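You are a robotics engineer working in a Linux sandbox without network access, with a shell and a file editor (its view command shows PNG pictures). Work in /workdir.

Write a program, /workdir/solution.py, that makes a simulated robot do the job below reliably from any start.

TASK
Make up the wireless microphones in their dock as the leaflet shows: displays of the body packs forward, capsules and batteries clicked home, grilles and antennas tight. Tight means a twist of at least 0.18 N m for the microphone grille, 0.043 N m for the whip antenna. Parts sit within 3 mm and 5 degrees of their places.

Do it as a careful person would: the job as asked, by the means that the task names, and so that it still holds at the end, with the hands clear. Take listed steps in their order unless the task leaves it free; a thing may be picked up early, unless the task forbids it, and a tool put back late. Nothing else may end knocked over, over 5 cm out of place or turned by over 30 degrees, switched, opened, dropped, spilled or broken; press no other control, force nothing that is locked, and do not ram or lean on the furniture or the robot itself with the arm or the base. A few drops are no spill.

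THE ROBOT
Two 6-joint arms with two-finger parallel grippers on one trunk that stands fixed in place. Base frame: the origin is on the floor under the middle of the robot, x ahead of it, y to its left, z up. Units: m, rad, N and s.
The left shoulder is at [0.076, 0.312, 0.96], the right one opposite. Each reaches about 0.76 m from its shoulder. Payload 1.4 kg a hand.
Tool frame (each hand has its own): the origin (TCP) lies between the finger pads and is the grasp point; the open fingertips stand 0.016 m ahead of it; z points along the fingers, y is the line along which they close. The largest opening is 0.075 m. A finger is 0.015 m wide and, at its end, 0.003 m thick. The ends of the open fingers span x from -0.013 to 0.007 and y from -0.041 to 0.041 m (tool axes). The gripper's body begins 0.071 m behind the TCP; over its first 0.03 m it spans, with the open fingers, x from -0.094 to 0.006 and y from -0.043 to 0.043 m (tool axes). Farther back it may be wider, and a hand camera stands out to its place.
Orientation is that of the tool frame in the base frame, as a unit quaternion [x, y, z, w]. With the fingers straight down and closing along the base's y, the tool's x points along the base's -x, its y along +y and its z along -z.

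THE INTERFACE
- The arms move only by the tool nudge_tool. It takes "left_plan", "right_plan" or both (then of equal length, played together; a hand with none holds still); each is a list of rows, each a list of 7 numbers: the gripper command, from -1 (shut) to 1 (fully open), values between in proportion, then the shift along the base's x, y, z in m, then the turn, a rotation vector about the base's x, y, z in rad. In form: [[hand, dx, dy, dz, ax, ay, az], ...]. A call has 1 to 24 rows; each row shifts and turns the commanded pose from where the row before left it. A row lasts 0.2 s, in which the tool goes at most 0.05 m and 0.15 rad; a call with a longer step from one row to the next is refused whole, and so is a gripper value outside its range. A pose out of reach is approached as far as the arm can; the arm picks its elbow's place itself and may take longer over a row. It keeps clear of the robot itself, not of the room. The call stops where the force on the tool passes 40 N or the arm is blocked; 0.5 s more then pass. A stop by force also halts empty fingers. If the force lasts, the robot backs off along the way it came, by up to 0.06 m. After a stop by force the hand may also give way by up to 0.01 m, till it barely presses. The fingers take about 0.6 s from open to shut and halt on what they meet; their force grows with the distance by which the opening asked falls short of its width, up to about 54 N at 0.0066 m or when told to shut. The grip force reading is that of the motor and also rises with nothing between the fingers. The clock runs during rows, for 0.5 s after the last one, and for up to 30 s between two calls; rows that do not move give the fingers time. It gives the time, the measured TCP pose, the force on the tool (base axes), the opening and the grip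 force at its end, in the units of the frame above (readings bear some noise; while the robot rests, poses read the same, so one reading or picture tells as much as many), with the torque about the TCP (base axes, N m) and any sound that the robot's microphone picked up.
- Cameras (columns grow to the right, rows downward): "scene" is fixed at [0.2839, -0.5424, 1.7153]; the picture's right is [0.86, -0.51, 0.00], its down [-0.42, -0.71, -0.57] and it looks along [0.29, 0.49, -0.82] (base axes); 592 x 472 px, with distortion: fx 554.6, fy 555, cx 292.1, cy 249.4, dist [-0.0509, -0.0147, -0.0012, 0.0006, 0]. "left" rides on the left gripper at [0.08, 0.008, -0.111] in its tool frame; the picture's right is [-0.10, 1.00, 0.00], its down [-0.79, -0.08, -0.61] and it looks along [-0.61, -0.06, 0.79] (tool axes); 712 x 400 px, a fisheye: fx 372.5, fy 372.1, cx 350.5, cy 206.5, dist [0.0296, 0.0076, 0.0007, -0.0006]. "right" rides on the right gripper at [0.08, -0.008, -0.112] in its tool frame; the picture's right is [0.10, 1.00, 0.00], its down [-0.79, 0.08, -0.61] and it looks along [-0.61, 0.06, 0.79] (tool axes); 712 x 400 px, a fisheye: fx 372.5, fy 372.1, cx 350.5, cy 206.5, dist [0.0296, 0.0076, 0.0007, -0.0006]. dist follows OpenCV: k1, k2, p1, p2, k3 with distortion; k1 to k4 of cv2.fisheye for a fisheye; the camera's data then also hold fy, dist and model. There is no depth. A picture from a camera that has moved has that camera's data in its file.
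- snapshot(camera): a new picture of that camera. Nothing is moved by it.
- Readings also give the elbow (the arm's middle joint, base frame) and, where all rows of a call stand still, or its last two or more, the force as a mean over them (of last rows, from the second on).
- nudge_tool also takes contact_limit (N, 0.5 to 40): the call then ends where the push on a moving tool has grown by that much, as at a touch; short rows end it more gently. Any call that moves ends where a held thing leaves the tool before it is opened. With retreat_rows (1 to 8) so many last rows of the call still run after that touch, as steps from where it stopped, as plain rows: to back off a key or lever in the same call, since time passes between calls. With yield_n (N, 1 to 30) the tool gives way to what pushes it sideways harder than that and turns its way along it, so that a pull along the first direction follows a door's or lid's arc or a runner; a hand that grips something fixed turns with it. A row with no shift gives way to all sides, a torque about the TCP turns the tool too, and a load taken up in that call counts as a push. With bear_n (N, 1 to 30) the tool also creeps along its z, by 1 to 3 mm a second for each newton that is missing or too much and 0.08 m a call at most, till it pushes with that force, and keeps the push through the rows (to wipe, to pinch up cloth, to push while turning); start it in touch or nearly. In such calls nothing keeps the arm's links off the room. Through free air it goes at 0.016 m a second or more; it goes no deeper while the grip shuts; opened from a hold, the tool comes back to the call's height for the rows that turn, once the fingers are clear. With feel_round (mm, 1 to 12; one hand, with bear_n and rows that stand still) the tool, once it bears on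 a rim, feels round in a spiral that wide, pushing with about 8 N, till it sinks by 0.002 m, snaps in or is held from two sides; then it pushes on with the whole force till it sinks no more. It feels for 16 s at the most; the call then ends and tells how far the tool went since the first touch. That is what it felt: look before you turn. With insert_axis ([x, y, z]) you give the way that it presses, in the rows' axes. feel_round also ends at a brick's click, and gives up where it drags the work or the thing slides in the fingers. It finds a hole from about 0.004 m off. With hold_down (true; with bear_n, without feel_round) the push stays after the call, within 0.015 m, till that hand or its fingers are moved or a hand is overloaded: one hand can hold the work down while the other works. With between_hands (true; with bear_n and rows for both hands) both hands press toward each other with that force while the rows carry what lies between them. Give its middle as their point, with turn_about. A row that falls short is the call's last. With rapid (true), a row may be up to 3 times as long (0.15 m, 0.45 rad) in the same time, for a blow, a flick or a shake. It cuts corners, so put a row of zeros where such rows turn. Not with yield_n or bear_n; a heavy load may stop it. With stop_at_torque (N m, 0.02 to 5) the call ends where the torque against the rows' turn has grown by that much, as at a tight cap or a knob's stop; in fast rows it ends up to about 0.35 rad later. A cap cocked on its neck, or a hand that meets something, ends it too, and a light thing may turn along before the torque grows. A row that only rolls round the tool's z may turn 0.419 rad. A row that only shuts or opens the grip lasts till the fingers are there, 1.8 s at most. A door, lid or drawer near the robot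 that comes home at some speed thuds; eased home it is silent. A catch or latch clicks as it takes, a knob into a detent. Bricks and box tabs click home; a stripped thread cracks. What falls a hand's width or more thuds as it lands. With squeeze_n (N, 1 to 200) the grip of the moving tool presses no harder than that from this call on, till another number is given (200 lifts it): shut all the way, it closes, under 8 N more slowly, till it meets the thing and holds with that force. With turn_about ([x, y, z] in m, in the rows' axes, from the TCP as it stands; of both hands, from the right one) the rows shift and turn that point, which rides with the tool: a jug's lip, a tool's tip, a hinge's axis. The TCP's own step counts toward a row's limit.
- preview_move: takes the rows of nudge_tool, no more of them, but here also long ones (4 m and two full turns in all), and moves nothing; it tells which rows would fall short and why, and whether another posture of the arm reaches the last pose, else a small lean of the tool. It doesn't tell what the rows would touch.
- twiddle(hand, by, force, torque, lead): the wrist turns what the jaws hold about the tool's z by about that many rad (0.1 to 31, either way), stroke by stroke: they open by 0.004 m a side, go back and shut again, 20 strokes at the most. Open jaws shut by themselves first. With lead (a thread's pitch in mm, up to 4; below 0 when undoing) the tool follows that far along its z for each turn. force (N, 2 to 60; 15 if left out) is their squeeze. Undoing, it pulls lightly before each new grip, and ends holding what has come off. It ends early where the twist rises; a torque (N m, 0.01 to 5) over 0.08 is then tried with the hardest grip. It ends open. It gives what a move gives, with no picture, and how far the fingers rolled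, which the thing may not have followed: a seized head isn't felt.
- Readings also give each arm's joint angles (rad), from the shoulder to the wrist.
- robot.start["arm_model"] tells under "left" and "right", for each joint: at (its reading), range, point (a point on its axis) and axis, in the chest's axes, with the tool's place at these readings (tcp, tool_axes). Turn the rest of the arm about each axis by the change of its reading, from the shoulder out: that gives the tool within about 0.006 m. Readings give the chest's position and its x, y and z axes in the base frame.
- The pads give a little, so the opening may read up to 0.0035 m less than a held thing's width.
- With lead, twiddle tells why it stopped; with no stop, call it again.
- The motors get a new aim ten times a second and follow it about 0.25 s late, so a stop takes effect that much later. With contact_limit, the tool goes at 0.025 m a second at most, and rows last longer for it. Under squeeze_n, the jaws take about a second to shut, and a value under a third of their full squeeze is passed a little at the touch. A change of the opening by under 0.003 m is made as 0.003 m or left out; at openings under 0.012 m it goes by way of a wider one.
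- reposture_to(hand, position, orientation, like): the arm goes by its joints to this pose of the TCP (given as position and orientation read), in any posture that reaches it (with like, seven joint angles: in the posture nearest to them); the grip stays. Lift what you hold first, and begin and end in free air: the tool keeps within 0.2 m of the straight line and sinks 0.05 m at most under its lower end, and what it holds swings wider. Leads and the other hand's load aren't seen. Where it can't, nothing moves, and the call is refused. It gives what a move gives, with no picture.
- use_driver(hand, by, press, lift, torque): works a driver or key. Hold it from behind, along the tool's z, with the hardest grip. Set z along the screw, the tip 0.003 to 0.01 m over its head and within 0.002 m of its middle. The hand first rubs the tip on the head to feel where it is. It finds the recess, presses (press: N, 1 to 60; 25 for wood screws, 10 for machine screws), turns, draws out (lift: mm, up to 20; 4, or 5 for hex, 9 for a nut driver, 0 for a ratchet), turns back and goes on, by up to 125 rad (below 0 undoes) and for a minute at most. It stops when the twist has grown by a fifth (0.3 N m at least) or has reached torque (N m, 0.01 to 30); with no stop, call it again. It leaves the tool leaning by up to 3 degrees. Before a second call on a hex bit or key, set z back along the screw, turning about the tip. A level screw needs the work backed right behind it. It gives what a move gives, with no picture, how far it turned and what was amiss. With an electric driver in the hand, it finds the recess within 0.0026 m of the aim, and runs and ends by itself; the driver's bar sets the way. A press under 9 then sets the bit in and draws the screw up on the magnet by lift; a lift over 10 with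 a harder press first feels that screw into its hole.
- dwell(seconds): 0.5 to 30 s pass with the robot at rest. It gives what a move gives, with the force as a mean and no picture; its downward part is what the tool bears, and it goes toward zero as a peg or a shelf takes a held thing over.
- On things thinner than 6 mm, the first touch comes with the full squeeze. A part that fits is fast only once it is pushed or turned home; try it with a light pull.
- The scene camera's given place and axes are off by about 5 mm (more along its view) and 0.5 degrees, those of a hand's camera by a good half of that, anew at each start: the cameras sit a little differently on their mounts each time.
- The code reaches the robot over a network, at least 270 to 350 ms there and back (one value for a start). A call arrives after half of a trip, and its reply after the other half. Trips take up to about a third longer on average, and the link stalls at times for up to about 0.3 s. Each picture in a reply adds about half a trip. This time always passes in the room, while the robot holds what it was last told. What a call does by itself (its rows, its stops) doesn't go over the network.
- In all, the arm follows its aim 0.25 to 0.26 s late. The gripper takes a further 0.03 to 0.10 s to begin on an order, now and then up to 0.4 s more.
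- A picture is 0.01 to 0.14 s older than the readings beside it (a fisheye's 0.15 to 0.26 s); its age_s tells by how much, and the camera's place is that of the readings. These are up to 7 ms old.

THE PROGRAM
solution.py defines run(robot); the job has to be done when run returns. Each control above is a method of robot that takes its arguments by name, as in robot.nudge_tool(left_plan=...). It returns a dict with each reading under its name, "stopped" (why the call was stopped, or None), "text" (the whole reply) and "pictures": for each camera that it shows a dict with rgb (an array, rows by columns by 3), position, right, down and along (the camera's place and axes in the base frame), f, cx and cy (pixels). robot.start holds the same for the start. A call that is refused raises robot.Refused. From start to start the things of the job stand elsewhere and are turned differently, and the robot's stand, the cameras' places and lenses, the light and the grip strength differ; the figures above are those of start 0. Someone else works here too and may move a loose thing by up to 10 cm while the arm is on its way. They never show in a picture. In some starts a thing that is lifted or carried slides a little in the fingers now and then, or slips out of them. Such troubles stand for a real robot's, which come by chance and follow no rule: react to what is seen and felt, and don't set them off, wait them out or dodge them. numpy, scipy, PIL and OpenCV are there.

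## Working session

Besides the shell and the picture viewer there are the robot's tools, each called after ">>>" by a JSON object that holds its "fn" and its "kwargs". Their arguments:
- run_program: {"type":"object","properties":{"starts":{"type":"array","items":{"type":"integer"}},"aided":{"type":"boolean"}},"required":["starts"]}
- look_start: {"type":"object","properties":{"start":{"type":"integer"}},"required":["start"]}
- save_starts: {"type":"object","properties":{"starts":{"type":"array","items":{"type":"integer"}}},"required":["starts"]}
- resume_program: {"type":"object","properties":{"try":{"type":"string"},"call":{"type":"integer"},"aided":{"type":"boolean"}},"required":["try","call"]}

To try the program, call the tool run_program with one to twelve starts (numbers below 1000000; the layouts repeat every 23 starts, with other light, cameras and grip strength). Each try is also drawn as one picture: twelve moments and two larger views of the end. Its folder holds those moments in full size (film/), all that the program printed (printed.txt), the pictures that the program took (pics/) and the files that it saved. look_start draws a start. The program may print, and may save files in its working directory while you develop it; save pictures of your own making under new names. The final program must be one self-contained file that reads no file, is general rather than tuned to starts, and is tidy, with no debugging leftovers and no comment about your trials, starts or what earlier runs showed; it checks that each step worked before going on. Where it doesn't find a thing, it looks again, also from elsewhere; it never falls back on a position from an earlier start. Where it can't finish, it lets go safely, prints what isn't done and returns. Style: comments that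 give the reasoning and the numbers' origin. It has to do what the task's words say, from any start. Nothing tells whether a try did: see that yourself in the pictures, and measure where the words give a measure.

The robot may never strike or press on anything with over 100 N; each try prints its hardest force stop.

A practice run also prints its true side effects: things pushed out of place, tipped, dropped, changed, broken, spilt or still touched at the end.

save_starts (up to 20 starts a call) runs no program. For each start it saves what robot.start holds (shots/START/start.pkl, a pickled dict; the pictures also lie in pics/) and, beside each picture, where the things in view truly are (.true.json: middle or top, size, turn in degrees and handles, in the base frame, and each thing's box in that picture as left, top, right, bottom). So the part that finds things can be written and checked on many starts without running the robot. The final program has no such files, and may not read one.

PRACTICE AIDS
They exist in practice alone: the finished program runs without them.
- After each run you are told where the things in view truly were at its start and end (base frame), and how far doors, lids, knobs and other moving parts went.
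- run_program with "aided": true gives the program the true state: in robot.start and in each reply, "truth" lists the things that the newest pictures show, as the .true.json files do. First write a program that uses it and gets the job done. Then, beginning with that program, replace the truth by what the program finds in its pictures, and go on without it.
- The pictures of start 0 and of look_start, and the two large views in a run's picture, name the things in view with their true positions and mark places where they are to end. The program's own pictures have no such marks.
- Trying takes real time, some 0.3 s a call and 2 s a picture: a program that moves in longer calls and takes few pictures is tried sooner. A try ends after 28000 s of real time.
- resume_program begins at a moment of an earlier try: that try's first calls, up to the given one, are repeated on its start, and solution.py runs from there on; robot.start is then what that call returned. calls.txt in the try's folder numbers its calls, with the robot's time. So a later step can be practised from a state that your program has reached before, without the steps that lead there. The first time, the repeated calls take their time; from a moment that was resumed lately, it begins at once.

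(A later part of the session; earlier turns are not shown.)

```bash
cd /workdir
cat > dev/x1.py <<'E'
import pickle
def run(robot):
    L,R=Arm(robot,'left'),Arm(robot,'right'); log=[]
    def look(A,P,yaw,t,dist,ang=0.42,tag=''):
        Rm=pose(yaw,t); cam=np.array([0.08,0.008 if A.h=='left' else -0.008,-0.111])
        p=np.array(P)-Rm@(cam+dist*np.array([-np.sin(ang),0,np.cos(ang)]))
        if not ok(A.h,p,Rm,0.512): print('no',tag); return
        A.go([*A.cp[:2],0.88],verbose=False); A.go([*p[:2],0.88],Rm,verbose=False)
        A.go(p,Rm,pad=2,verbose=False); print(tag,np.round(p,3),np.round((A.p-p)*1000)); log.append(dict(tag=tag,h=A.h,s=robot.snapshot(camera=A.h),r=A.r))
    look(L,[0.477,0.207,0.758],-0.9,0.1,0.19,0.3,'handle')
    look(L,[0.54,0.203,0.758],-0.9,0.2,0.165,0.4,'htop')
    look(L,[0.41,0.21,0.758],-0.9,0.1,0.165,0.4,'hbot')
    look(L,[0.40,0.21,0.758],-0.2,0.7,0.165,0.45,'hend')
    look(L,[0.458,0.137,0.752],-0.9,0.1,0.16,0.42,'cap')
    look(L,[0.458,0.137,0.752],0.5,0.6,0.16,0.42,'capend')
    look(L,[0.484,0.026,0.752],-1.3,0.6,0.16,0.42,'captop')
    look(L,[0.409,0.045,0.748],-0.7,0.0,0.16,0.35,'ring')
    L.go([*L.cp[:2],1.0]); L.go([0.3,0.4,1.0],DOWN)
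    look(R,[0.455,-0.103,0.77],0.6,0.8,0.17,0.42,'grille')
    look(R,[0.422,-0.199,0.749],0.3,0.0,0.165,0.35,'batt')
    look(R,[0.489,-0.30,0.785],0.0,0.9,0.19,0.45,'ant')
    look(R,[0.439,-0.49,0.79],-0.5,0.9,0.19,0.45,'pack')
    look(R,[0.439,-0.49,0.825],-0.5,-0.05,0.18,0.3,'packtop')
    look(R,[0.696,-0.288,0.79],0.1,0.9,0.19,0.45,'pack2')
    R.go([*R.cp[:2],0.92]);R.go([0.3,-0.4,1.0],DOWN)
    pickle.dump(log,open('log.pkl','wb'))
E
cat dev/kin.py dev/geo.py dev/x_base.py dev/x1.py > solution.py
```

```text
(no output)
```

>>> {"fn": "run_program", "kwargs": {"starts": [17], "aided": true}}

```text
start 17: the program ran to its end; ended at 88 s after 56 calls; force stops 0; side effects: none; picture: runs/009_start17/film.png
truly, at the start (base frame, m): charging dock middle [0.605, -0.018, 0.765], turned -88.0 degrees; microphone handle middle [0.477, 0.207, 0.758], turned -93.0 degrees; red channel ring middle [0.472, -0.031, 0.748], turned -81.0 degrees; microphone handle middle [0.658, 0.235, 0.758], turned -102.0 degrees; blue channel ring middle [0.409, 0.045, 0.748], turned 44.0 degrees; black body pack middle [0.696, -0.288, 0.786], turned -70.0 degrees; beige body pack middle [0.439, -0.49, 0.786], turned 59.0 degrees; microphone capsule middle [0.484, 0.026, 0.752], turned 101.0 degrees; microphone grille middle [0.455, -0.103, 0.77], turned -102.0 degrees; microphone capsule middle [0.458, 0.137, 0.752], turned 41.0 degrees; microphone grille middle [0.598, -0.286, 0.77], turned -166.0 degrees; whip antenna middle [0.489, -0.281, 0.788], turned -90.0 degrees; slim battery middle [0.422, -0.199, 0.749], turned -32.0 degrees; whip antenna middle [0.488, -0.321, 0.788], turned -90.0 degrees; slim battery middle [0.69, -0.389, 0.749],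 turned 143.0 degrees; parts holder middle [0.488, -0.343, 0.75], turned -90.0 degrees
truly, at the end (base frame, m): charging dock middle [0.605, -0.018, 0.765], turned -88.0 degrees; microphone handle middle [0.477, 0.207, 0.758], turned -93.0 degrees; red channel ring middle [0.472, -0.031, 0.748], turned -81.0 degrees; microphone handle middle [0.658, 0.235, 0.758], turned -102.0 degrees; blue channel ring middle [0.409, 0.045, 0.748], turned 44.0 degrees; black body pack middle [0.696, -0.288, 0.786], turned -70.0 degrees; beige body pack middle [0.439, -0.49, 0.786], turned 59.0 degrees; microphone capsule middle [0.484, 0.026, 0.752], turned 101.0 degrees; microphone grille middle [0.455, -0.103, 0.77], turned -102.0 degrees; microphone capsule middle [0.458, 0.137, 0.752], turned 41.0 degrees; microphone grille middle [0.598, -0.286, 0.77], turned -166.0 degrees; whip antenna middle [0.489, -0.281, 0.788], turned -90.0 degrees; slim battery middle [0.422, -0.199, 0.749], turned -32.0 degrees; whip antenna middle [0.488, -0.321, 0.788], turned -90.0 degrees; slim battery middle [0.69, -0.389, 0.749], turned 143.0 degrees; parts holder middle [0.488, -0.343, 0.75], turned -90.0 degrees
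handle [0.481 0.189 0.831] [4. 3. 8.]
htop [0.538 0.192 0.801] [ 2. -0.  8.]
hbot [0.411 0.196 0.8  ] [ 2. -1.  5.]
hend [0.381 0.206 0.792] [ 3. -1.  3.]
cap [0.459 0.123 0.788] [ 3. -0.  7.]
capend [0.455 0.126 0.789] [ 2. -2.  6.]
captop [0.474 0.031 0.789] [ 3. -2.  7.]
ring [0.423 0.023 0.787] [ 4. -3. 10.]
left to [0.423 0.023 1.   ] err [  -0.6    0.8 -102. ] [-0.52 -0.42 -0.13] None t 50.5 F [ 1.5 -0.2  0.1] w 0.0749 d 0.557
left to [0.3 0.4 1. ] err [   0.6    1.1 -104. ] [ 0.23 -0.23  0.23] None t 53.4 F [3.6 0.4 0.5] w 0.0749 d 0.397
grille [ 0.43  -0.11   0.808] [-1.  0.  3.]
batt [ 0.442 -0.184  0.793] [3. 2. 6.]
ant [ 0.44  -0.292  0.82 ] [4. 1. 4.]
pack [ 0.4   -0.46   0.825] [ 2. -1.  3.]
no packtop
pack2 [ 0.647 -0.285  0.825] [ 2. -3.  7.]
right to [ 0.647 -0.285  0.92 ] err [-0.4 -2.8 -8.5] [ 0.25  0.6  -0.51] None t 85.3 F [-0.8  0.6 -1.7] w 0.0749 d 0.431
right to [ 0.3 -0.4  1. ] err [ 2.   0.4 -0.5] [ 0.11 -0.46  0.23] None t 88.1 F [ 4.5 -0.6  2.4] w 0.0749 d 0.397
```

```bash
cd /workdir && python3 dev/sheet.py 009 5 1.7 250,170,470,380
```

```text
13 (1870, 1071)
```

View /workdir/view/a.png

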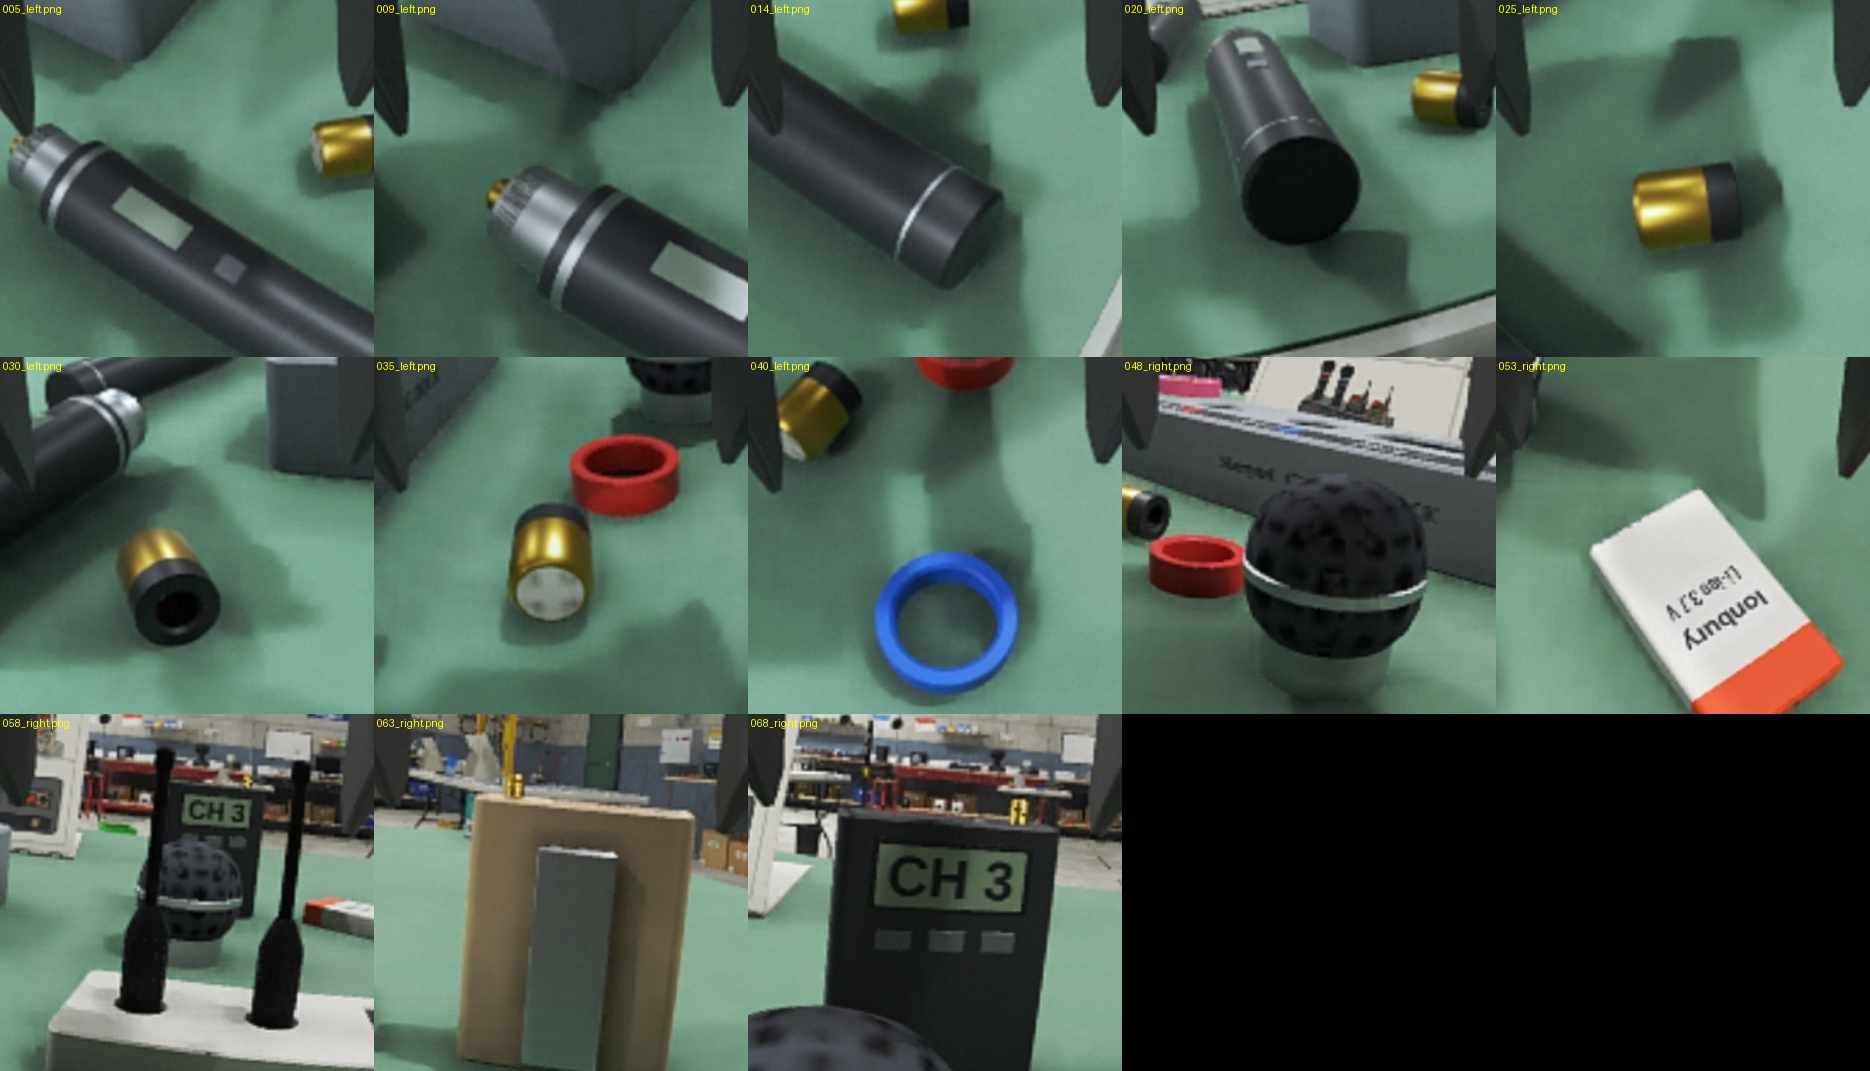

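```bash
cd /workdir && cat > dev/parts0.py <<'E'
GREY,DARK,BLACK,STEEL,GOLD=(165,170,182),(55,55,62),(25,25,25),(150,155,160),(175,135,35)
def ball(r,zc,z0): return [(max(np.sqrt(max(r*r-(z-zc)**2,0)),0.5),z) for z in zc+r*np.sin(np.linspace(np.arcsin((z0-zc)/r),np.pi/2-0.1,10))]
def spot(r,z,colour,at=(0,0),**kw): return lathe([(r,z-0.01),(r,z+0.05)],colour,at,flat=True,**kw)
def patch(x,y,z,colour,**kw): return brick(x,y,(z-0.01,z+0.05),colour,flat=True,**kw)
def pack(colour):
    return [block(32,12,3,0,82,colour,(0,-2),bevel=1),lathe([(3,82),(3,89)],GOLD,(22,-2)),patch((-27,10),(-9,5),82,(20,18,15)),
      brick((-22,22),(-14.1,-14),(58,74),(125,150,115),flat=True),brick((-11,11),(10,14),(12,72),(105,115,110))]
SH={
'charging dock':[block(162,50,12,0,46,GREY,bevel=2),patch((-152,152),(-45,-21),46,(58,58,64))]+[spot(17,46,(35,36,38),(x,8)) for x in (-122,-46)]+[patch((x-33.5,x+33.5),(-6,23),46,(35,36,38)) for x in (30,112)]
   +[patch((x+8.5,x+21.5),(-40.5,-25.5),46.1,c) for x,c in ((-122,(215,65,60)),(-46,(65,115,220)),(112,(210,195,165)))],
'red channel ring':[lathe([(17.5,0),(17.5,12)],(200,45,35)),spot(13.5,12,(90,70,55),weight=0.5)],
'blue channel ring':[lathe([(17.5,0),(17.5,12)],(45,100,210)),spot(13.5,12,(45,80,110),weight=0.5)],
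'microphone grille':[lathe(ball(23,33,15),(50,50,56)),lathe([(16,0),(16,16)],(85,115,95),weight=0.3)],
'parts holder':[block(84,28,4,0,16,(225,223,220),bevel=1)]+[patch((x-8,x+8),(-19,19),16,(130,130,125),weight=0.5) for x in (18,62)],
'black body pack':pack((42,42,42)),'beige body pack':pack((205,170,120)),
'microphone handle':[lathe([(15,0),(17,138)],DARK),lathe([(12.5,138),(12.5,155)],STEEL),lathe([(4,155),(4,163)],GOLD)],
'microphone capsule':[lathe([(10,0),(10,7)],(45,45,48)),lathe([(10,7),(10,26)],GOLD)],
'whip antenna':[lathe([(6.5,0),(6.5,26),(2.5,36)],(15,15,15)),lathe([(2.2,36),(2.2,84)],(15,15,15))],
'slim battery':[block(18,7,2,0,49,(225,222,218)),block(18,7,2,49,63,(240,85,45))],
}
LEN={'microphone handle':0.163,'microphone capsule':0.026,'slim battery':0.063}
def lying(name,c,heading):
    R=Rz(heading-np.pi/2)@Rx(-np.pi/2+(0.0145 if 'handle' in name else 0)); return pose4(R,np.array(c)-R[:,2]*LEN[name]/2)
def truth_bodies(tr):
    out=[]
    for t in tr:
        n=t['name']
        if t['tilt']==0: T=pose4(Rz(np.radians(t['yaw'])),[*t['centre'][:2],t['foot_top_z'][0]])
        else: T=lying(n,t['centre'],np.radians(t['yaw']+{'microphone handle':90,'microphone capsule':0,'slim battery':-90}[n]))
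        out.append(Body(n,SH[n],T))
    return out
FG=(38,38,38)
def finger(s):
    lv=[(16.5,-3.5,0,2.5),(-8,-22.5,1,8),(-49,-54,4.4,25),(-60,-62,4.8,25)]
    sec=lambda z,x,a,b:[(xx,s*y,z) for xx in (6.5,x) for y in (a,b)]
    return [Solid(sec(*lv[0])+sec(*lv[1]),FG),Solid(sec(*lv[1])+sec(*lv[2])+sec(*lv[3]),FG,weight=0),brick((-94,5) if s>0 else (-94,-45),(-s*36,s*25),(-72,-60),FG,weight=0)]
FING=[finger(-1),finger(1)]; PALM=[brick((-94,6),(-45,45),(-101,-72),FG,weight=0)]
def gripper(T,w): return [Body('finger',f,T@pose4(np.eye(3),[0,s*w/2,0])) for f,s in zip(FING,(-1,1))]+[Body('palm',PALM,T)]
def tool_of(r,h): return pose4(Rot.from_quat(r[h+'_orientation']).as_matrix(),r[h+'_position'])
E
cat > dev/an8.py <<'E'
import sys; sys.path.insert(0,'dev')
from kin import *; from track0 import *
from an4 import rectify,grid
exec(open('dev/parts0.py').read())
import pickle
from PIL import Image
np.set_printoptions(precision=1,suppress=True,linewidth=200)
log={e['tag']:e for e in pickle.load(open('runs/009_start17/log.pkl','rb'))}
W=Image.new('RGB',(1900,1150))
def do(tag,name,xs,zs,res,at,face=None):
    e=log[tag]; h=e['h']; v=View(e['s']['pictures'][h]); B=truth_bodies(e['s']['truth']); m=inv(v.read)@tool_of(e['r'],h); w=e['r'][h+'_width']
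    def get(x): v.T=nudged(v.read,x)
    x,q,cov,_=fit([v],B,B,get,np.zeros(6),[.006]*3+[.05]*3,(30,20,12,6,3,2.5),occl=lambda v:gripper(v.T@m,w))
    b=min([b for b in B if b.name==name],key=lambda b:np.linalg.norm(b.T[:3,3]-v.T[:3,3])); T0=b.T.copy()
    def get(x): b.T=nudged(T0,x)
    x,q2,cov,_=fit([v],B,[b],get,np.zeros(6),[.002,.002,.0005,.01,.01,.2],(8,5,3,2.5),occl=lambda v:gripper(v.T@m,w)); print(tag,q,q2,x*1000)
    z=b.T[:3,2]; d=v.T[:3,3]-b.T[:3,3]; n=unit(d-z*(d@z)); o=b.T[:3,3]
    if face is not None: n=b.T[:3,1]*np.sign(face); o=apply(b.T,[0,face/1000,0])
    T=pose4(np.column_stack([z,np.cross(n,z),n]),o)
    W.paste(Image.fromarray(grid(rectify(v,T,zs,xs,0,res),zs,xs,res,5 if res<0.11 else 10)),at)
do('handle','microphone handle',(-22,22),(60,170),0.15,(0,0))
do('htop','microphone handle',(-21,21),(115,170),0.1,(740,0))
do('hbot','microphone handle',(-21,21),(-8,45),0.1,(1300,0))
do('cap','microphone capsule',(-14,14),(-6,32),0.1,(0,300))
do('grille','microphone grille',(-27,27),(-8,62),0.15,(0,590))
do('ant','whip antenna',(-11,11),(0,92),0.1,(480,430))
do('pack','beige body pack',(-37,37),(-5,97),0.15,(480,655),face=14)
do('pack2','black body pack',(-37,37),(-5,97),0.15,(1180,655),face=-14)
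do('batt','slim battery',(-21,21),(-6,70),0.2,(0,945),face=-7)
W.save('view/a.png')
E
python3 dev/an8.py
```

```text
handle 0.7425595131521655 0.7527843285054451 [-1.9 -0.6 -0.5  1.7 12.4  0.1]Traceback (most recent call last):
  File "/workdir/dev/an8.py", line 22, in <module>
    do('htop','microphone handle',(-21,21),(115,170),0.1,(740,0))
    ~~^^^^^^^^^^^^^^^^^^^^^^^^^^^^^^^^^^^^^^^^^^^^^^^^^^^^^^^^^^^
  File "/workdir/dev/an8.py", line 11, in do
    e=log[tag]; h=e['h']; v=View(e['s']['pictures'][h]); B=truth_bodies(e['s']['truth']); m=inv(v.read)@tool_of(e['r'],h); w=e['r'][h+'_width']
                                                           ~~~~~~~~~~~~^^^^^^^^^^^^^^^^^
  File "<string>", line 30, in truth_bodies
KeyError: 'leaflet'
```

View /workdir/view/a.png

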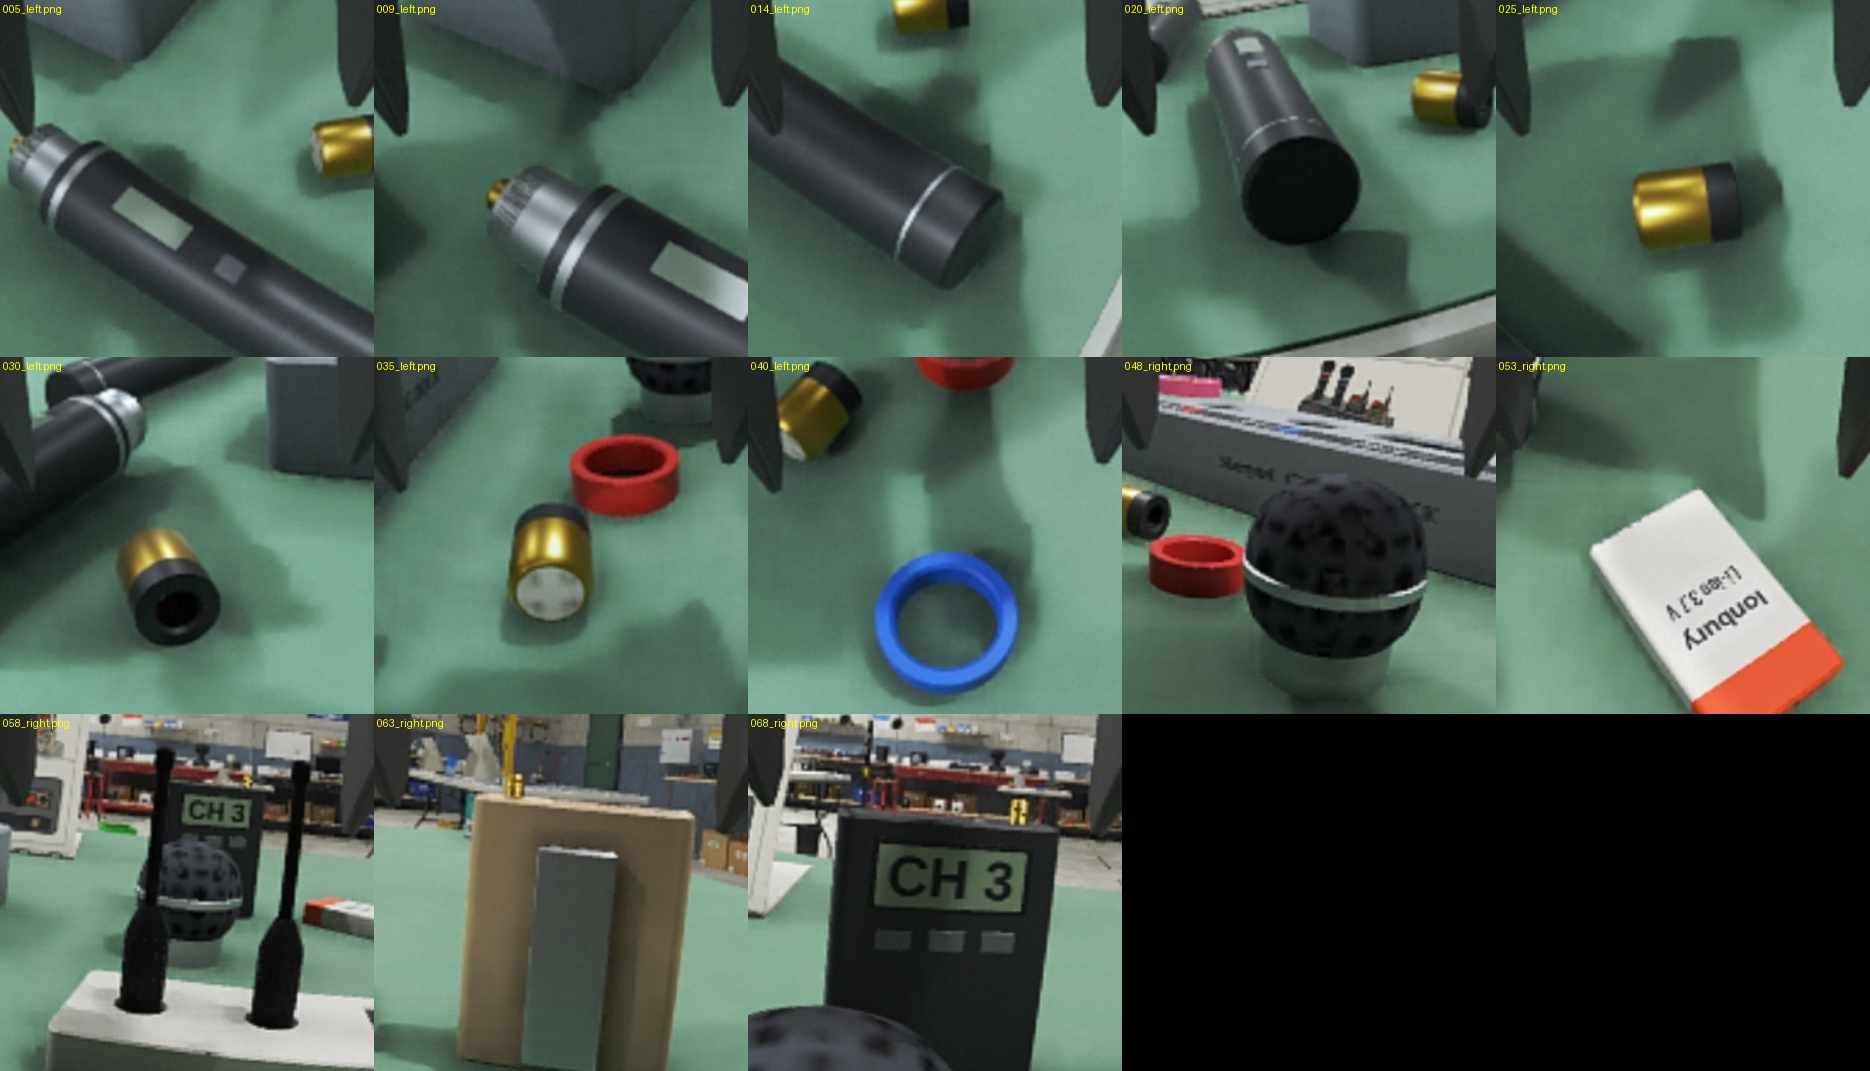

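```bash
cd /workdir && sed -i "s/        n=t\['name'\]/        n=t['name']\n        if n not in SH: continue/" dev/parts0.py && python3 dev/an8.py && python3 -c "
import pickle
s={}
for e in pickle.load(open('runs/009_start17/log.pkl','rb')):
    for t in e['s']['truth']: s[t['name']]=t
print([t for n,t in s.items() if n in ('leaflet',) or 'mic' not in n and 'pack' not in n and 'ring' not in n])"
```

```text
handle 0.7425595131521655 0.7527843285054451 [-1.9 -0.6 -0.5  1.7 12.4  0.1]
htop 0.7025332265123918 0.7565064715743538 [ 0.8  0.3 -0.4  0.6  5.8 -1.2]
hbot 0.7026071754560291 0.7332865515348346 [ 0.3 -0.8 -0.6 -0.8 15.1  0.6]
cap 0.6737891416613307 0.7335198066576147 [  0.2   0.4  -0.   -0.8   1.  -13.3]
grille 0.720909739060512 0.49727001669249044 [ -3.9  -2.7  -0.8   4.4  -2.8 -38.6]
ant 0.7456796975656635 0.688241775697168 [ 1.  -0.1  0.3  1.   1.2  4.4]
pack 0.5372207918880695 0.5084958639112819 [ 0.8 -0.3 -0.1  6.6 12.6 49.7]
pack2 0.6536036043719381 0.7407452468980822 [-0.3  0.   0.1  7.5 14.9 48.4]
batt 0.6756667933319455 0.954063945830121 [-0.   0.  -0.5 -1.9  3.8  6.3]
[{'name': 'charging dock', 'centre': [0.605, -0.018, 0.765], 'size': [0.324, 0.1, 0.046], 'yaw': -88.0, 'tilt': 0, 'foot_top_z': [0.742, 0.788]}, {'name': 'whip antenna', 'centre': [0.488, -0.321, 0.788], 'size': [0.013, 0.013, 0.084], 'yaw': -90.0, 'tilt': 0, 'foot_top_z': [0.746, 0.83]}, {'name': 'slim battery', 'centre': [0.69, -0.389, 0.749], 'size': [0.036, 0.014, 0.063], 'yaw': 143.0, 'tilt': 90, 'foot_top_z': [0.742, 0.756]}, {'name': 'parts holder', 'centre': [0.488, -0.343, 0.75], 'size': [0.168, 0.056, 0.016], 'yaw': -90.0, 'tilt': 0, 'foot_top_z': [0.742, 0.758]}, {'name': 'leaflet', 'centre': [0.895, 0.056, 0.875], 'size': [0.42, 0.193, 0.265], 'yaw': -79.0, 'tilt': 0, 'foot_top_z':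 [0.742, 1.007]}]
```

View /workdir/view/a.png

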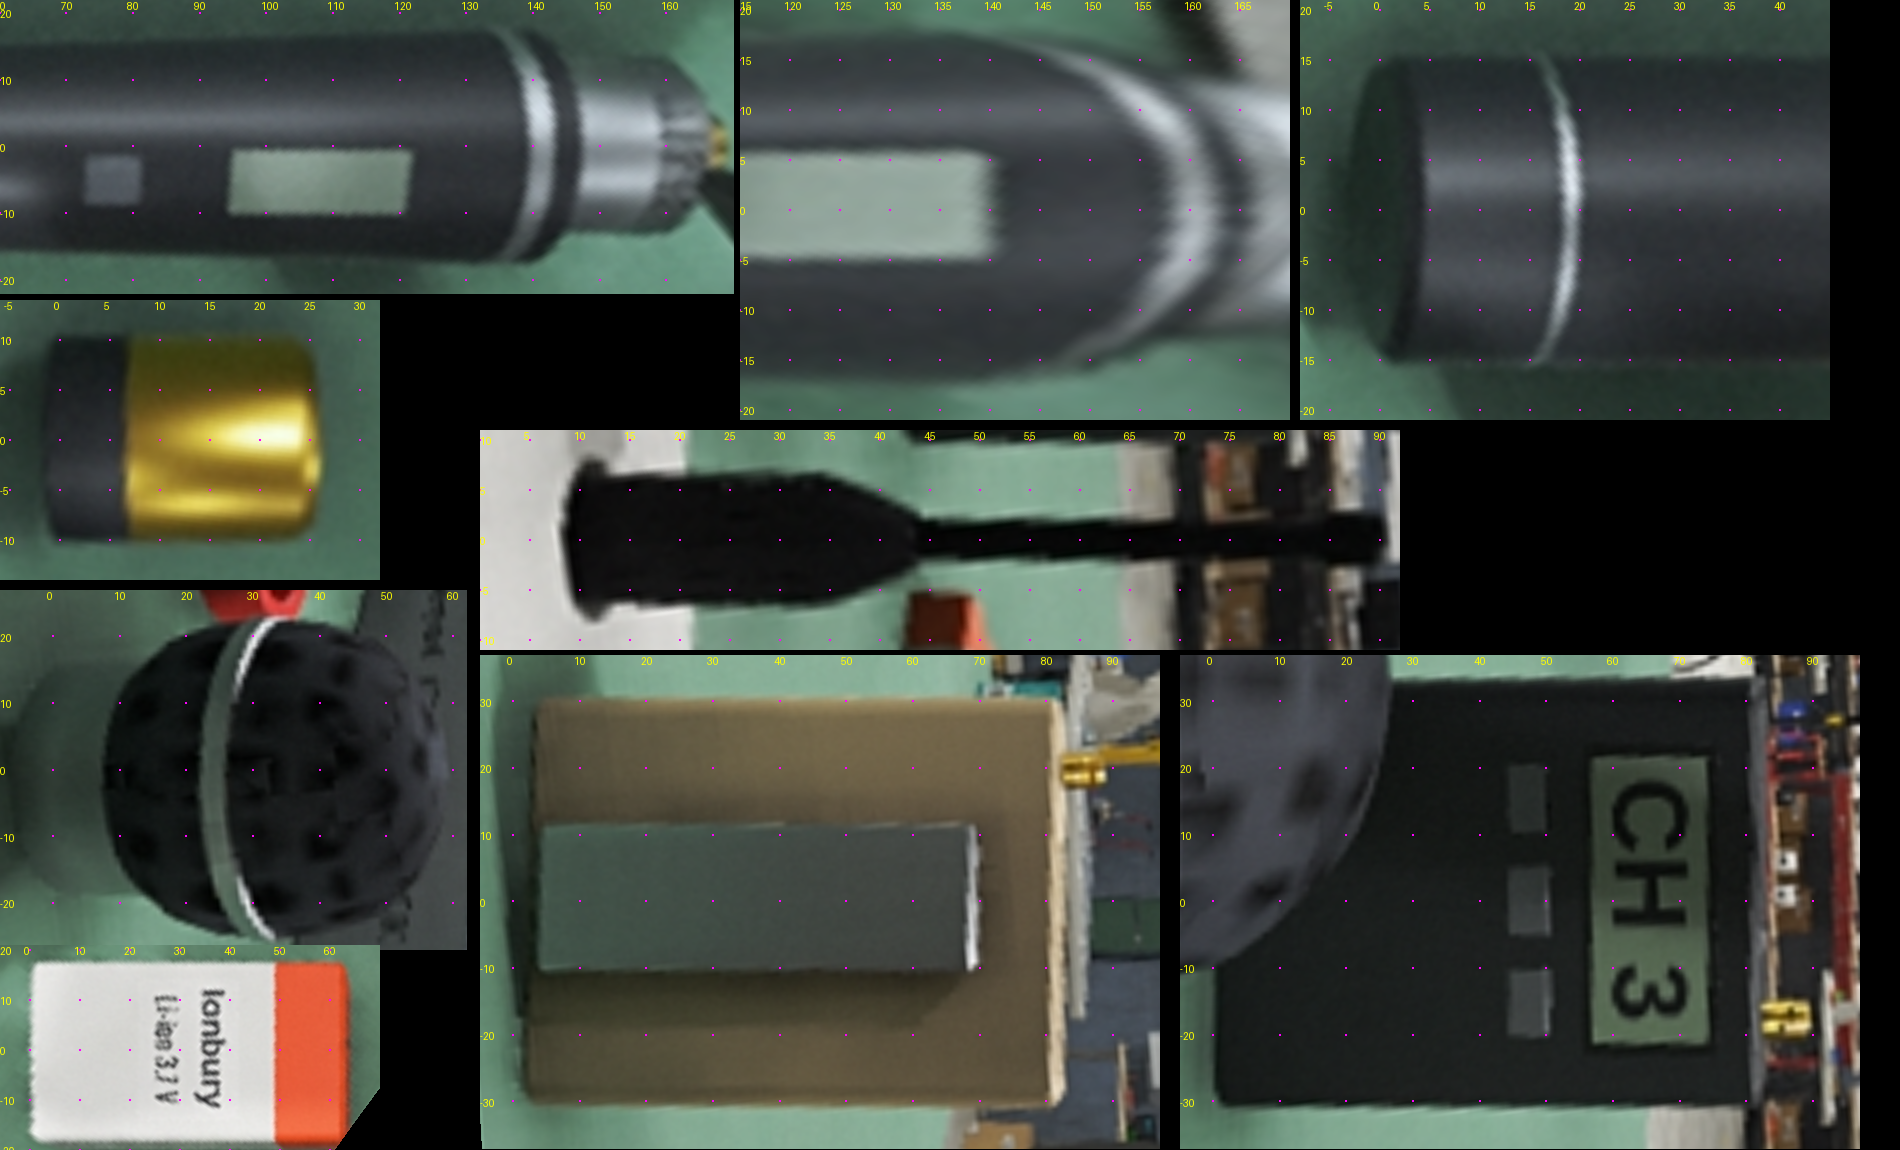

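```bash
cd /workdir && python3 - <<'E'
s=open('dev/parts0.py').read()
s=s.replace("[lathe([(15,0),(17,138)],DARK),lathe([(12.5,138),(12.5,155)],STEEL),lathe([(4,155),(4,163)],GOLD)]","[lathe([(15,0),(17,137)],DARK),lathe([(13,137),(13,155)],STEEL),lathe([(4,155),(4,163)],GOLD)]")
s=s.replace("lathe([(6.5,0),(6.5,26),(2.5,36)],(15,15,15)),lathe([(2.2,36),(2.2,84)]","lathe([(6.4,0),(6.4,30),(2.1,39)],(15,15,15)),lathe([(2.0,39),(2.0,84)]")
s=s.replace("(58,74),(125","(57,73),(125").replace("(10,14),(12,72)","(10,14),(6,70)")
open('dev/parts0.py','w').write(s)
E
cat > dev/an4b.py <<'E'
import sys; sys.path.insert(0,'dev')
from kin import *; from track0 import *
exec(open('dev/parts0.py').read())
import pickle
out=[]
for run in ('007_start17','007_start0','009_start17'):
    log=[e for e in pickle.load(open(f'runs/{run}/log.pkl','rb')) if 's' in e]
    allt={}
    for e in log:
        for t in e['s']['truth']: allt[(t['name'],tuple(t['centre']))]=t
    B=truth_bodies(allt.values()); T0=[b.T.copy() for b in B]
    Vs=[]
    for e in log:
        h=e['h']; v=View(e['s']['pictures'][h]); v.m=inv(v.read)@tool_of(e['r'],h); v.e=e; Vs.append(v)
    oc=lambda v:gripper(v.T@v.m,0.075)
    for it in range(3):
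        good=[]
        for v in Vs:
            Ta=v.T.copy()
            def get(x): v.T=nudged(Ta,x)
            x,q,cov,_=fit([v],B,B,get,np.zeros(6),[.02]*3+[.08]*3,(30,20,12,6,3,2.5) if it==0 else (4,2.5),occl=oc)
            v.cov=cov; v.q=q
            if q>0.55 and np.sqrt(cov[4,4])<0.006: good.append(v)
        if it<2:
          for b,t0 in zip(B,T0):
            def get(x): b.T=nudged(t0,[x[0],x[1],0,0,0,x[2]])
            x,q,cov,_=fit(good[::2],B,[b],get,np.zeros(3),[.0004,.0004,.01 if 'caps' not in b.name else 0.3],(5,2.5),occl=oc)
    print(run,len(good),np.mean([v.q for v in good]))
    for v in good:
        e=v.e; out.append(dict(run=run,h=e['h'],cp=e.get('cp'),cR=e.get('cR'),r=e['r'],read=v.read,T=v.T,cov=v.cov,qual=v.q))
pickle.dump(out,open('dev/poses.pkl','wb'))
E
time python3 dev/an4b.py
cat > dev/an5.py <<'E'
import sys; sys.path.insert(0,'dev')
from kin import *; from track0 import *
import pickle
from scipy.optimize import least_squares
np.set_printoptions(precision=1,suppress=True,linewidth=200)
P=pickle.load(open('dev/poses.pkl','rb')); I=[0,1,3,4,5,6]
def jac(h,q):
    J=np.zeros((6,6)); p1,R1=fk(h,q)
    for k,j in enumerate(I):
        dq=np.zeros(7); dq[j]=1e-5; p2,R2=fk(h,q+dq); J[:3,k]=(p2-p1)/1e-5; J[3:,k]=Rot.from_matrix(R2@R1.T).as_rotvec()/1e-5
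    return J
for run in ('start17','start0'):
  for h in ('right','left'):
    E=[e for e in P if e['run'].endswith(run) and e['h']==h and e['cp'] is not None]
    print(run,h,len(E)); rows={k:[] for k in ('tool','joint','lag','grav','base')}; Y=[]
    for e in E:
        r=e['r']; Tt=pose4(Rot.from_quat(r[h+'_orientation']).as_matrix(),r[h+'_position'])
        q=ik(h,Tt[:3,3],Tt[:3,:3])[0]; lag=(ik(h,e['cp'],e['cR'])[0]-q)[I]; e['q']=q; e['lag']=lag
        g=gap(e['T'],e['read']); Wh=np.linalg.cholesky(np.linalg.inv(e['cov']+np.diag([.0003]*3+[.0008]*3)**2)).T
        d=e['read'][:3,3]-Tt[:3,3]; S=np.eye(6); S[:3,3:]=-np.cross(np.eye(3),d); R=Tt[:3,:3]; J=jac(h,q)
        RR=np.zeros((6,6)); RR[:3,:3]=RR[3:,3:]=R
        rows['tool'].append(Wh@S@RR); rows['joint'].append(Wh@S@J); rows['lag'].append(Wh@S@J*np.tanh(lag/0.003))
        f=q[1]+q[3]-.24; a=q[1]+q[3]+q[4]; tg=np.array([0,np.sin(q[1])+.7*np.sin(f)+.3*np.sin(a),.7*np.sin(f)+.3*np.sin(a),np.sin(a),np.cos(a)*np.cos(q[5]),0])
        rows['grav'].append(Wh@S@J*tg); Y.append(Wh@g); e['Wh']=Wh; e['S']=S; e['J']=J
    Y=np.concatenate(Y)
    for ks in (['tool'],['joint'],['tool','joint'],['tool','joint','lag'],['tool','joint','grav'],['tool','joint','lag','grav']):
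        A=np.hstack([np.vstack(rows[k]) for k in ks]); x=np.linalg.solve(A.T@A+np.eye(A.shape[1])/0.02**2,A.T@Y); res=Y-A@x
        print('  ',ks,'rms %.2f'%np.sqrt(np.mean(res**2)),x*1000)
        if ks==['tool','joint'] and run=='start17' and h=='right':
            for e,rr in zip(E,res.reshape(-1,6)): print('       ',e['q'][I].round(2).tolist(),'lag',(e['lag']*1000).round(),'res joints',np.linalg.solve(e['Wh']@e['S']@e['J'],rr)*1000)
E
python3 dev/an5.py
```

```text
007_start17 51 0.82158846680718
007_start0 48 0.7910812375735152
009_start17 12 0.7352493937427388
start17 right 25
   ['tool'] rms 5.71 [  0.2   1.7  -1.3  10.3 -31.7 -19.5]
   ['joint'] rms 4.76 [  7.5 -32.4  43.3 -43.1   9.2 -11.7]
   ['tool', 'joint'] rms 3.83 [  3.9   1.4  -1.5  11.1  -6.1  -8.5   1.7 -14.3  19.3 -33.   -1.9  -8.5]
        [0.29, 0.25, 1.78, 0.62, 1.31, -0.41] lag [  2.  14. -19.   3.  -4.  -6.] res joints [ 4.7 -0.4 -5.2  4.4 11.   5. ]
        [0.14, 0.39, 1.44, 1.23, 1.55, 0.17] lag [ -4.  13. -16.  14.   4.   5.] res joints [ -0.2 -14.6  26.5 -19.7  -2.7   0.2]
        [0.29, 0.29, 1.81, 0.15, 1.67, 0.46] lag [  8.   9.   5. -11.   8.   4.] res joints [  8.1 -29.4  57.  -51.6  18.    6.1]
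        [0.31, 0.19, 1.55, 1.21, 1.5, -0.0] lag [  6. -10. -13.  12.  -4.  -5.] res joints [ 2.6 -8.2 12.  -9.   4.8  7.3]
        [0.02, 0.17, 1.64, 1.03, 1.5, -0.03] lag [  2.  -5.  12. -12.   0.   2.] res joints [-4.6 -8.7  8.3 -4.7 -3.3 -3.8]
        [0.2, 0.22, 1.83, 0.53, 1.3, -0.06] lag [ 11.   7.  13. -13.   4.   3.] res joints [-1.5 -2.5 -0.5 -0.4  4.6  0.7]
        [0.1, 0.48, 1.51, 0.37, 1.17, -0.61] lag [ -3.   9.   2. -15.  -3.  -1.] res joints [  5.3   3.6 -13.6  14.8   6.6  -0. ]
        [0.11, -0.07, 2.03, 0.84, 1.55, -0.2] lag [ 0. -1.  1.  7.  6.  2.] res joints [-1.9 -5.2 -1.4  1.9 -3.5 -2.1]
        [0.58, 0.29, 1.68, 0.84, 1.58, -0.02] lag [  2.  15. -15.   3.   5.   4.] res joints [ 7.7  3.2 -0.2 -3.3  8.7  7.9]
        [0.05, 0.22, 1.79, 0.42, 1.4, -0.44] lag [-3.  5. -2. -9. -7. -1.] res joints [ 0.6 -1.  -9.5 11.7  2.1 -0.3]
        [0.72, 0.87, 0.61, 1.15, 1.62, -0.19] lag [ 4. 17. -4.  3. 12. -0.] res joints [  6.6  -0.1  19.  -13.    6.8   1.3]
        [0.59, 0.31, 1.46, 0.74, 1.67, 0.32] lag [ -1. -12.   6.  -4.   8.  11.] res joints [ 9.2  4.7 -6.7  4.5  6.3  0.6]
        [0.27, 0.54, 1.27, 0.79, 1.5, 0.23] lag [  2.  10. -11.  11.  -4.   3.] res joints [-1.6  0.7  2.  -0.5 -0.5 -3.3]
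        [0.67, 0.63, 0.89, 1.12, 1.72, 0.13] lag [-3. -1. 13. -7.  5. -3.] res joints [  9.2  -2.3  16.6 -11.9   9.7   6.3]
        [0.56, 0.6, 1.04, 0.93, 1.62, -0.26] lag [ -2. -18.  18. -15.  -0.  -3.] res joints [ 9.7  9.8 -7.6  3.8  7.9  2.1]
        [0.08, 0.12, 1.86, 0.45, 1.34, -0.63] lag [  2. -16.  12.  -7.  -3.   0.] res joints [  3.8  -0.6 -12.5  14.    5.    0.4]
        [0.27, 0.14, 1.76, 1.02, 1.61, -0.17] lag [ 5.  9. -8.  3.  5. 12.] res joints [ 0.1 -5.5  5.3 -3.8  1.   5.2]
        [0.45, 0.46, 1.28, 1.35, 1.54, -0.27] lag [ 2.  8. -8.  3. -4. -8.] res joints [ 7.1 -1.7  9.6 -9.2  6.5 13.4]
        [0.12, 0.33, 1.43, 0.74, 1.79, -0.03] lag [ -5. -12.   6.  -4.   5.   4.] res joints [  0.1   7.2 -24.1  23.9  -2.5   0.1]
        [-0.02, 0.42, 1.38, 1.08, 1.64, 0.5] lag [-5.  5.  4. -1. -8.  4.] res joints [ -8.7 -17.8  30.6 -20.9  -7.2  -7. ]
        [-0.07, 0.3, 1.42, 1.44, 1.57, -0.29] lag [ -5. -18.  22.  -9.   3.  -2.] res joints [ -6.2 -11.8  22.2 -15.7  -4.9  -6. ]
        [-0.03, 0.32, 1.46, 1.14, 1.6, 0.51] lag [  3.   7.  16. -11.   7.   5.] res joints [-15.3 -18.8  29.  -19.4  -9.5  -8.7]
        [0.82, 0.64, 0.99, 1.24, 1.62, 0.3] lag [  1.  10. -11.   8.   5.  -5.] res joints [ 11.3   2.5  16.5 -16.7  11.6  11.3]
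        [0.12, 0.03, 1.69, 1.24, 1.45, -0.46] lag [ -8. -11.  23.  -5. -13. -12.] res joints [ 5.  -6.6  1.3  0.9  3.4  5.7]
        [0.66, 0.17, 1.62, 1.04, 1.47, -0.48] lag [ -2.   6.  -1. -13.   0.  -9.] res joints [ 17.5  11.  -16.6   8.7  14.5  15.7]
   ['tool', 'joint', 'lag'] rms 3.68 [  3.9   1.4  -1.1  12.1  -6.5  -8.7   1.4 -14.5  18.2 -31.2  -2.7  -8.7  -1.9   0.1  -1.2  -1.1  -1.3   0.2]
   ['tool', 'joint', 'grav'] rms 2.95 [  1.3   1.1   0.9   7.5  -6.   -7.8   3.1 -55.1  63.2 -37.2   1.1  -7.8   0.   23.6 -37.8  11.7 -25.7   0. ]
   ['tool', 'joint', 'lag', 'grav'] rms 2.87 [  1.6   1.    0.9   7.9  -5.3  -7.8   3.3 -54.5  63.1 -37.6   1.   -7.7  -1.4  -0.7  -0.5  -0.4  -0.5   0.1   0.   23.8 -38.8  12.  -20.6   0. ]
start17 left 26
   ['tool'] rms 6.15 [ -0.4   0.9  -1.9 -34.1  19.1   7. ]
   ['joint'] rms 3.19 [ 13.5  13.9 -28.6  29.6  41.8   4.3]
   ['tool', 'joint'] rms 2.65 [ -2.1   0.4  -5.3  -0.5  -0.6  -2.7  14.6  15.3 -10.3  11.5  41.8   2.7]
   ['tool', 'joint', 'lag'] rms 2.46 [ -1.9   0.1  -5.1  -0.6   0.4  -2.2  13.7  15.3 -11.1  11.2  41.3   2.2  -2.3   0.   -0.1  -0.4   0.4  -1.4]
   ['tool', 'joint', 'grav'] rms 2.54 [ -2.6   0.5  -2.9  -0.8   0.2  -2.5  14.1   4.4 -20.9  14.7  41.    2.4   0.    4.1  14.1   4.   -5.    0. ]
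   ['tool', 'joint', 'lag', 'grav'] rms 2.35 [ -2.3   0.2  -3.   -1.1   1.3  -2.   13.3   5.  -22.7  13.8  40.2   2.   -2.2  -0.3  -0.2   0.    0.7  -1.3   0.    3.9  16.1   3.2  -5.6   0. ]
start0 right 24
   ['tool'] rms 8.37 [ -0.3   3.4  -5.8  -0.3 -47.  -70.2]
   ['joint'] rms 5.91 [ 11.6 -55.2  66.  -60.5  -1.8 -58.2]
   ['tool', 'joint'] rms 4.51 [  5.    2.7  -5.    4.2  -4.8 -32.5   4.1 -28.3  39.2 -57.4  -6.6 -32.4]
   ['tool', 'joint', 'lag'] rms 4.41 [  4.8   2.7  -4.7   4.5  -6.  -32.5   3.7 -28.5  38.6 -55.4  -7.  -32.4  -1.4  -1.   -0.1   0.   -1.6   0.2]
   ['tool', 'joint', 'grav'] rms 3.63 [  1.5   2.5  -2.4  -0.2  -5.  -32.1   5.2 -74.9  65.4 -58.9  -3.  -31.9   0.   25.7  -9.5  -0.3 -29.5   0. ]
   ['tool', 'joint', 'lag', 'grav'] rms 3.58 [  1.6   2.4  -2.5  -0.4  -4.8 -31.8   5.4 -75.   64.7 -59.7  -2.7 -31.7  -0.7  -0.9   0.2   0.8  -0.5   0.2   0.   25.8  -8.    0.6 -25.7   0. ]
start0 left 24
   ['tool'] rms 13.53 [  4.    1.3  -2.2  39.7  51.2 -43.2]
   ['joint'] rms 5.90 [-27.9  42.1 -65.3  86.3 -49.7  13.7]
   ['tool', 'joint'] rms 5.08 [ -4.9   0.2  -6.4   3.1   0.2  -7.8 -26.1  36.8 -30.9  58.6 -46.1   7.8]
   ['tool', 'joint', 'lag'] rms 4.75 [ -5.1   0.2  -6.1   3.3   1.   -7.8 -25.9  34.7 -29.4  58.  -45.8   7.8  -3.7   0.9   1.6   0.5  -0.4  -1.9]
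   ['tool', 'joint', 'grav'] rms 4.76 [ -3.6   0.1  -2.1   0.4   1.7  -6.7 -28.3  41.9 -62.1  66.7 -49.4   6.7   0.   -7.2  23.7  16.5   4.7   0. ]
   ['tool', 'joint', 'lag', 'grav'] rms 4.34 [ -3.2  -0.1  -1.9   0.1   5.6  -6.5 -28.8  39.9 -67.1  64.  -48.9   6.5  -4.2   0.3   1.5   0.9  -0.5  -2.1   0.   -7.3  32.3  14.3  20.6   0. ]
real	0m37.854s
user	0m37.658s
sys	0m0.387s
```

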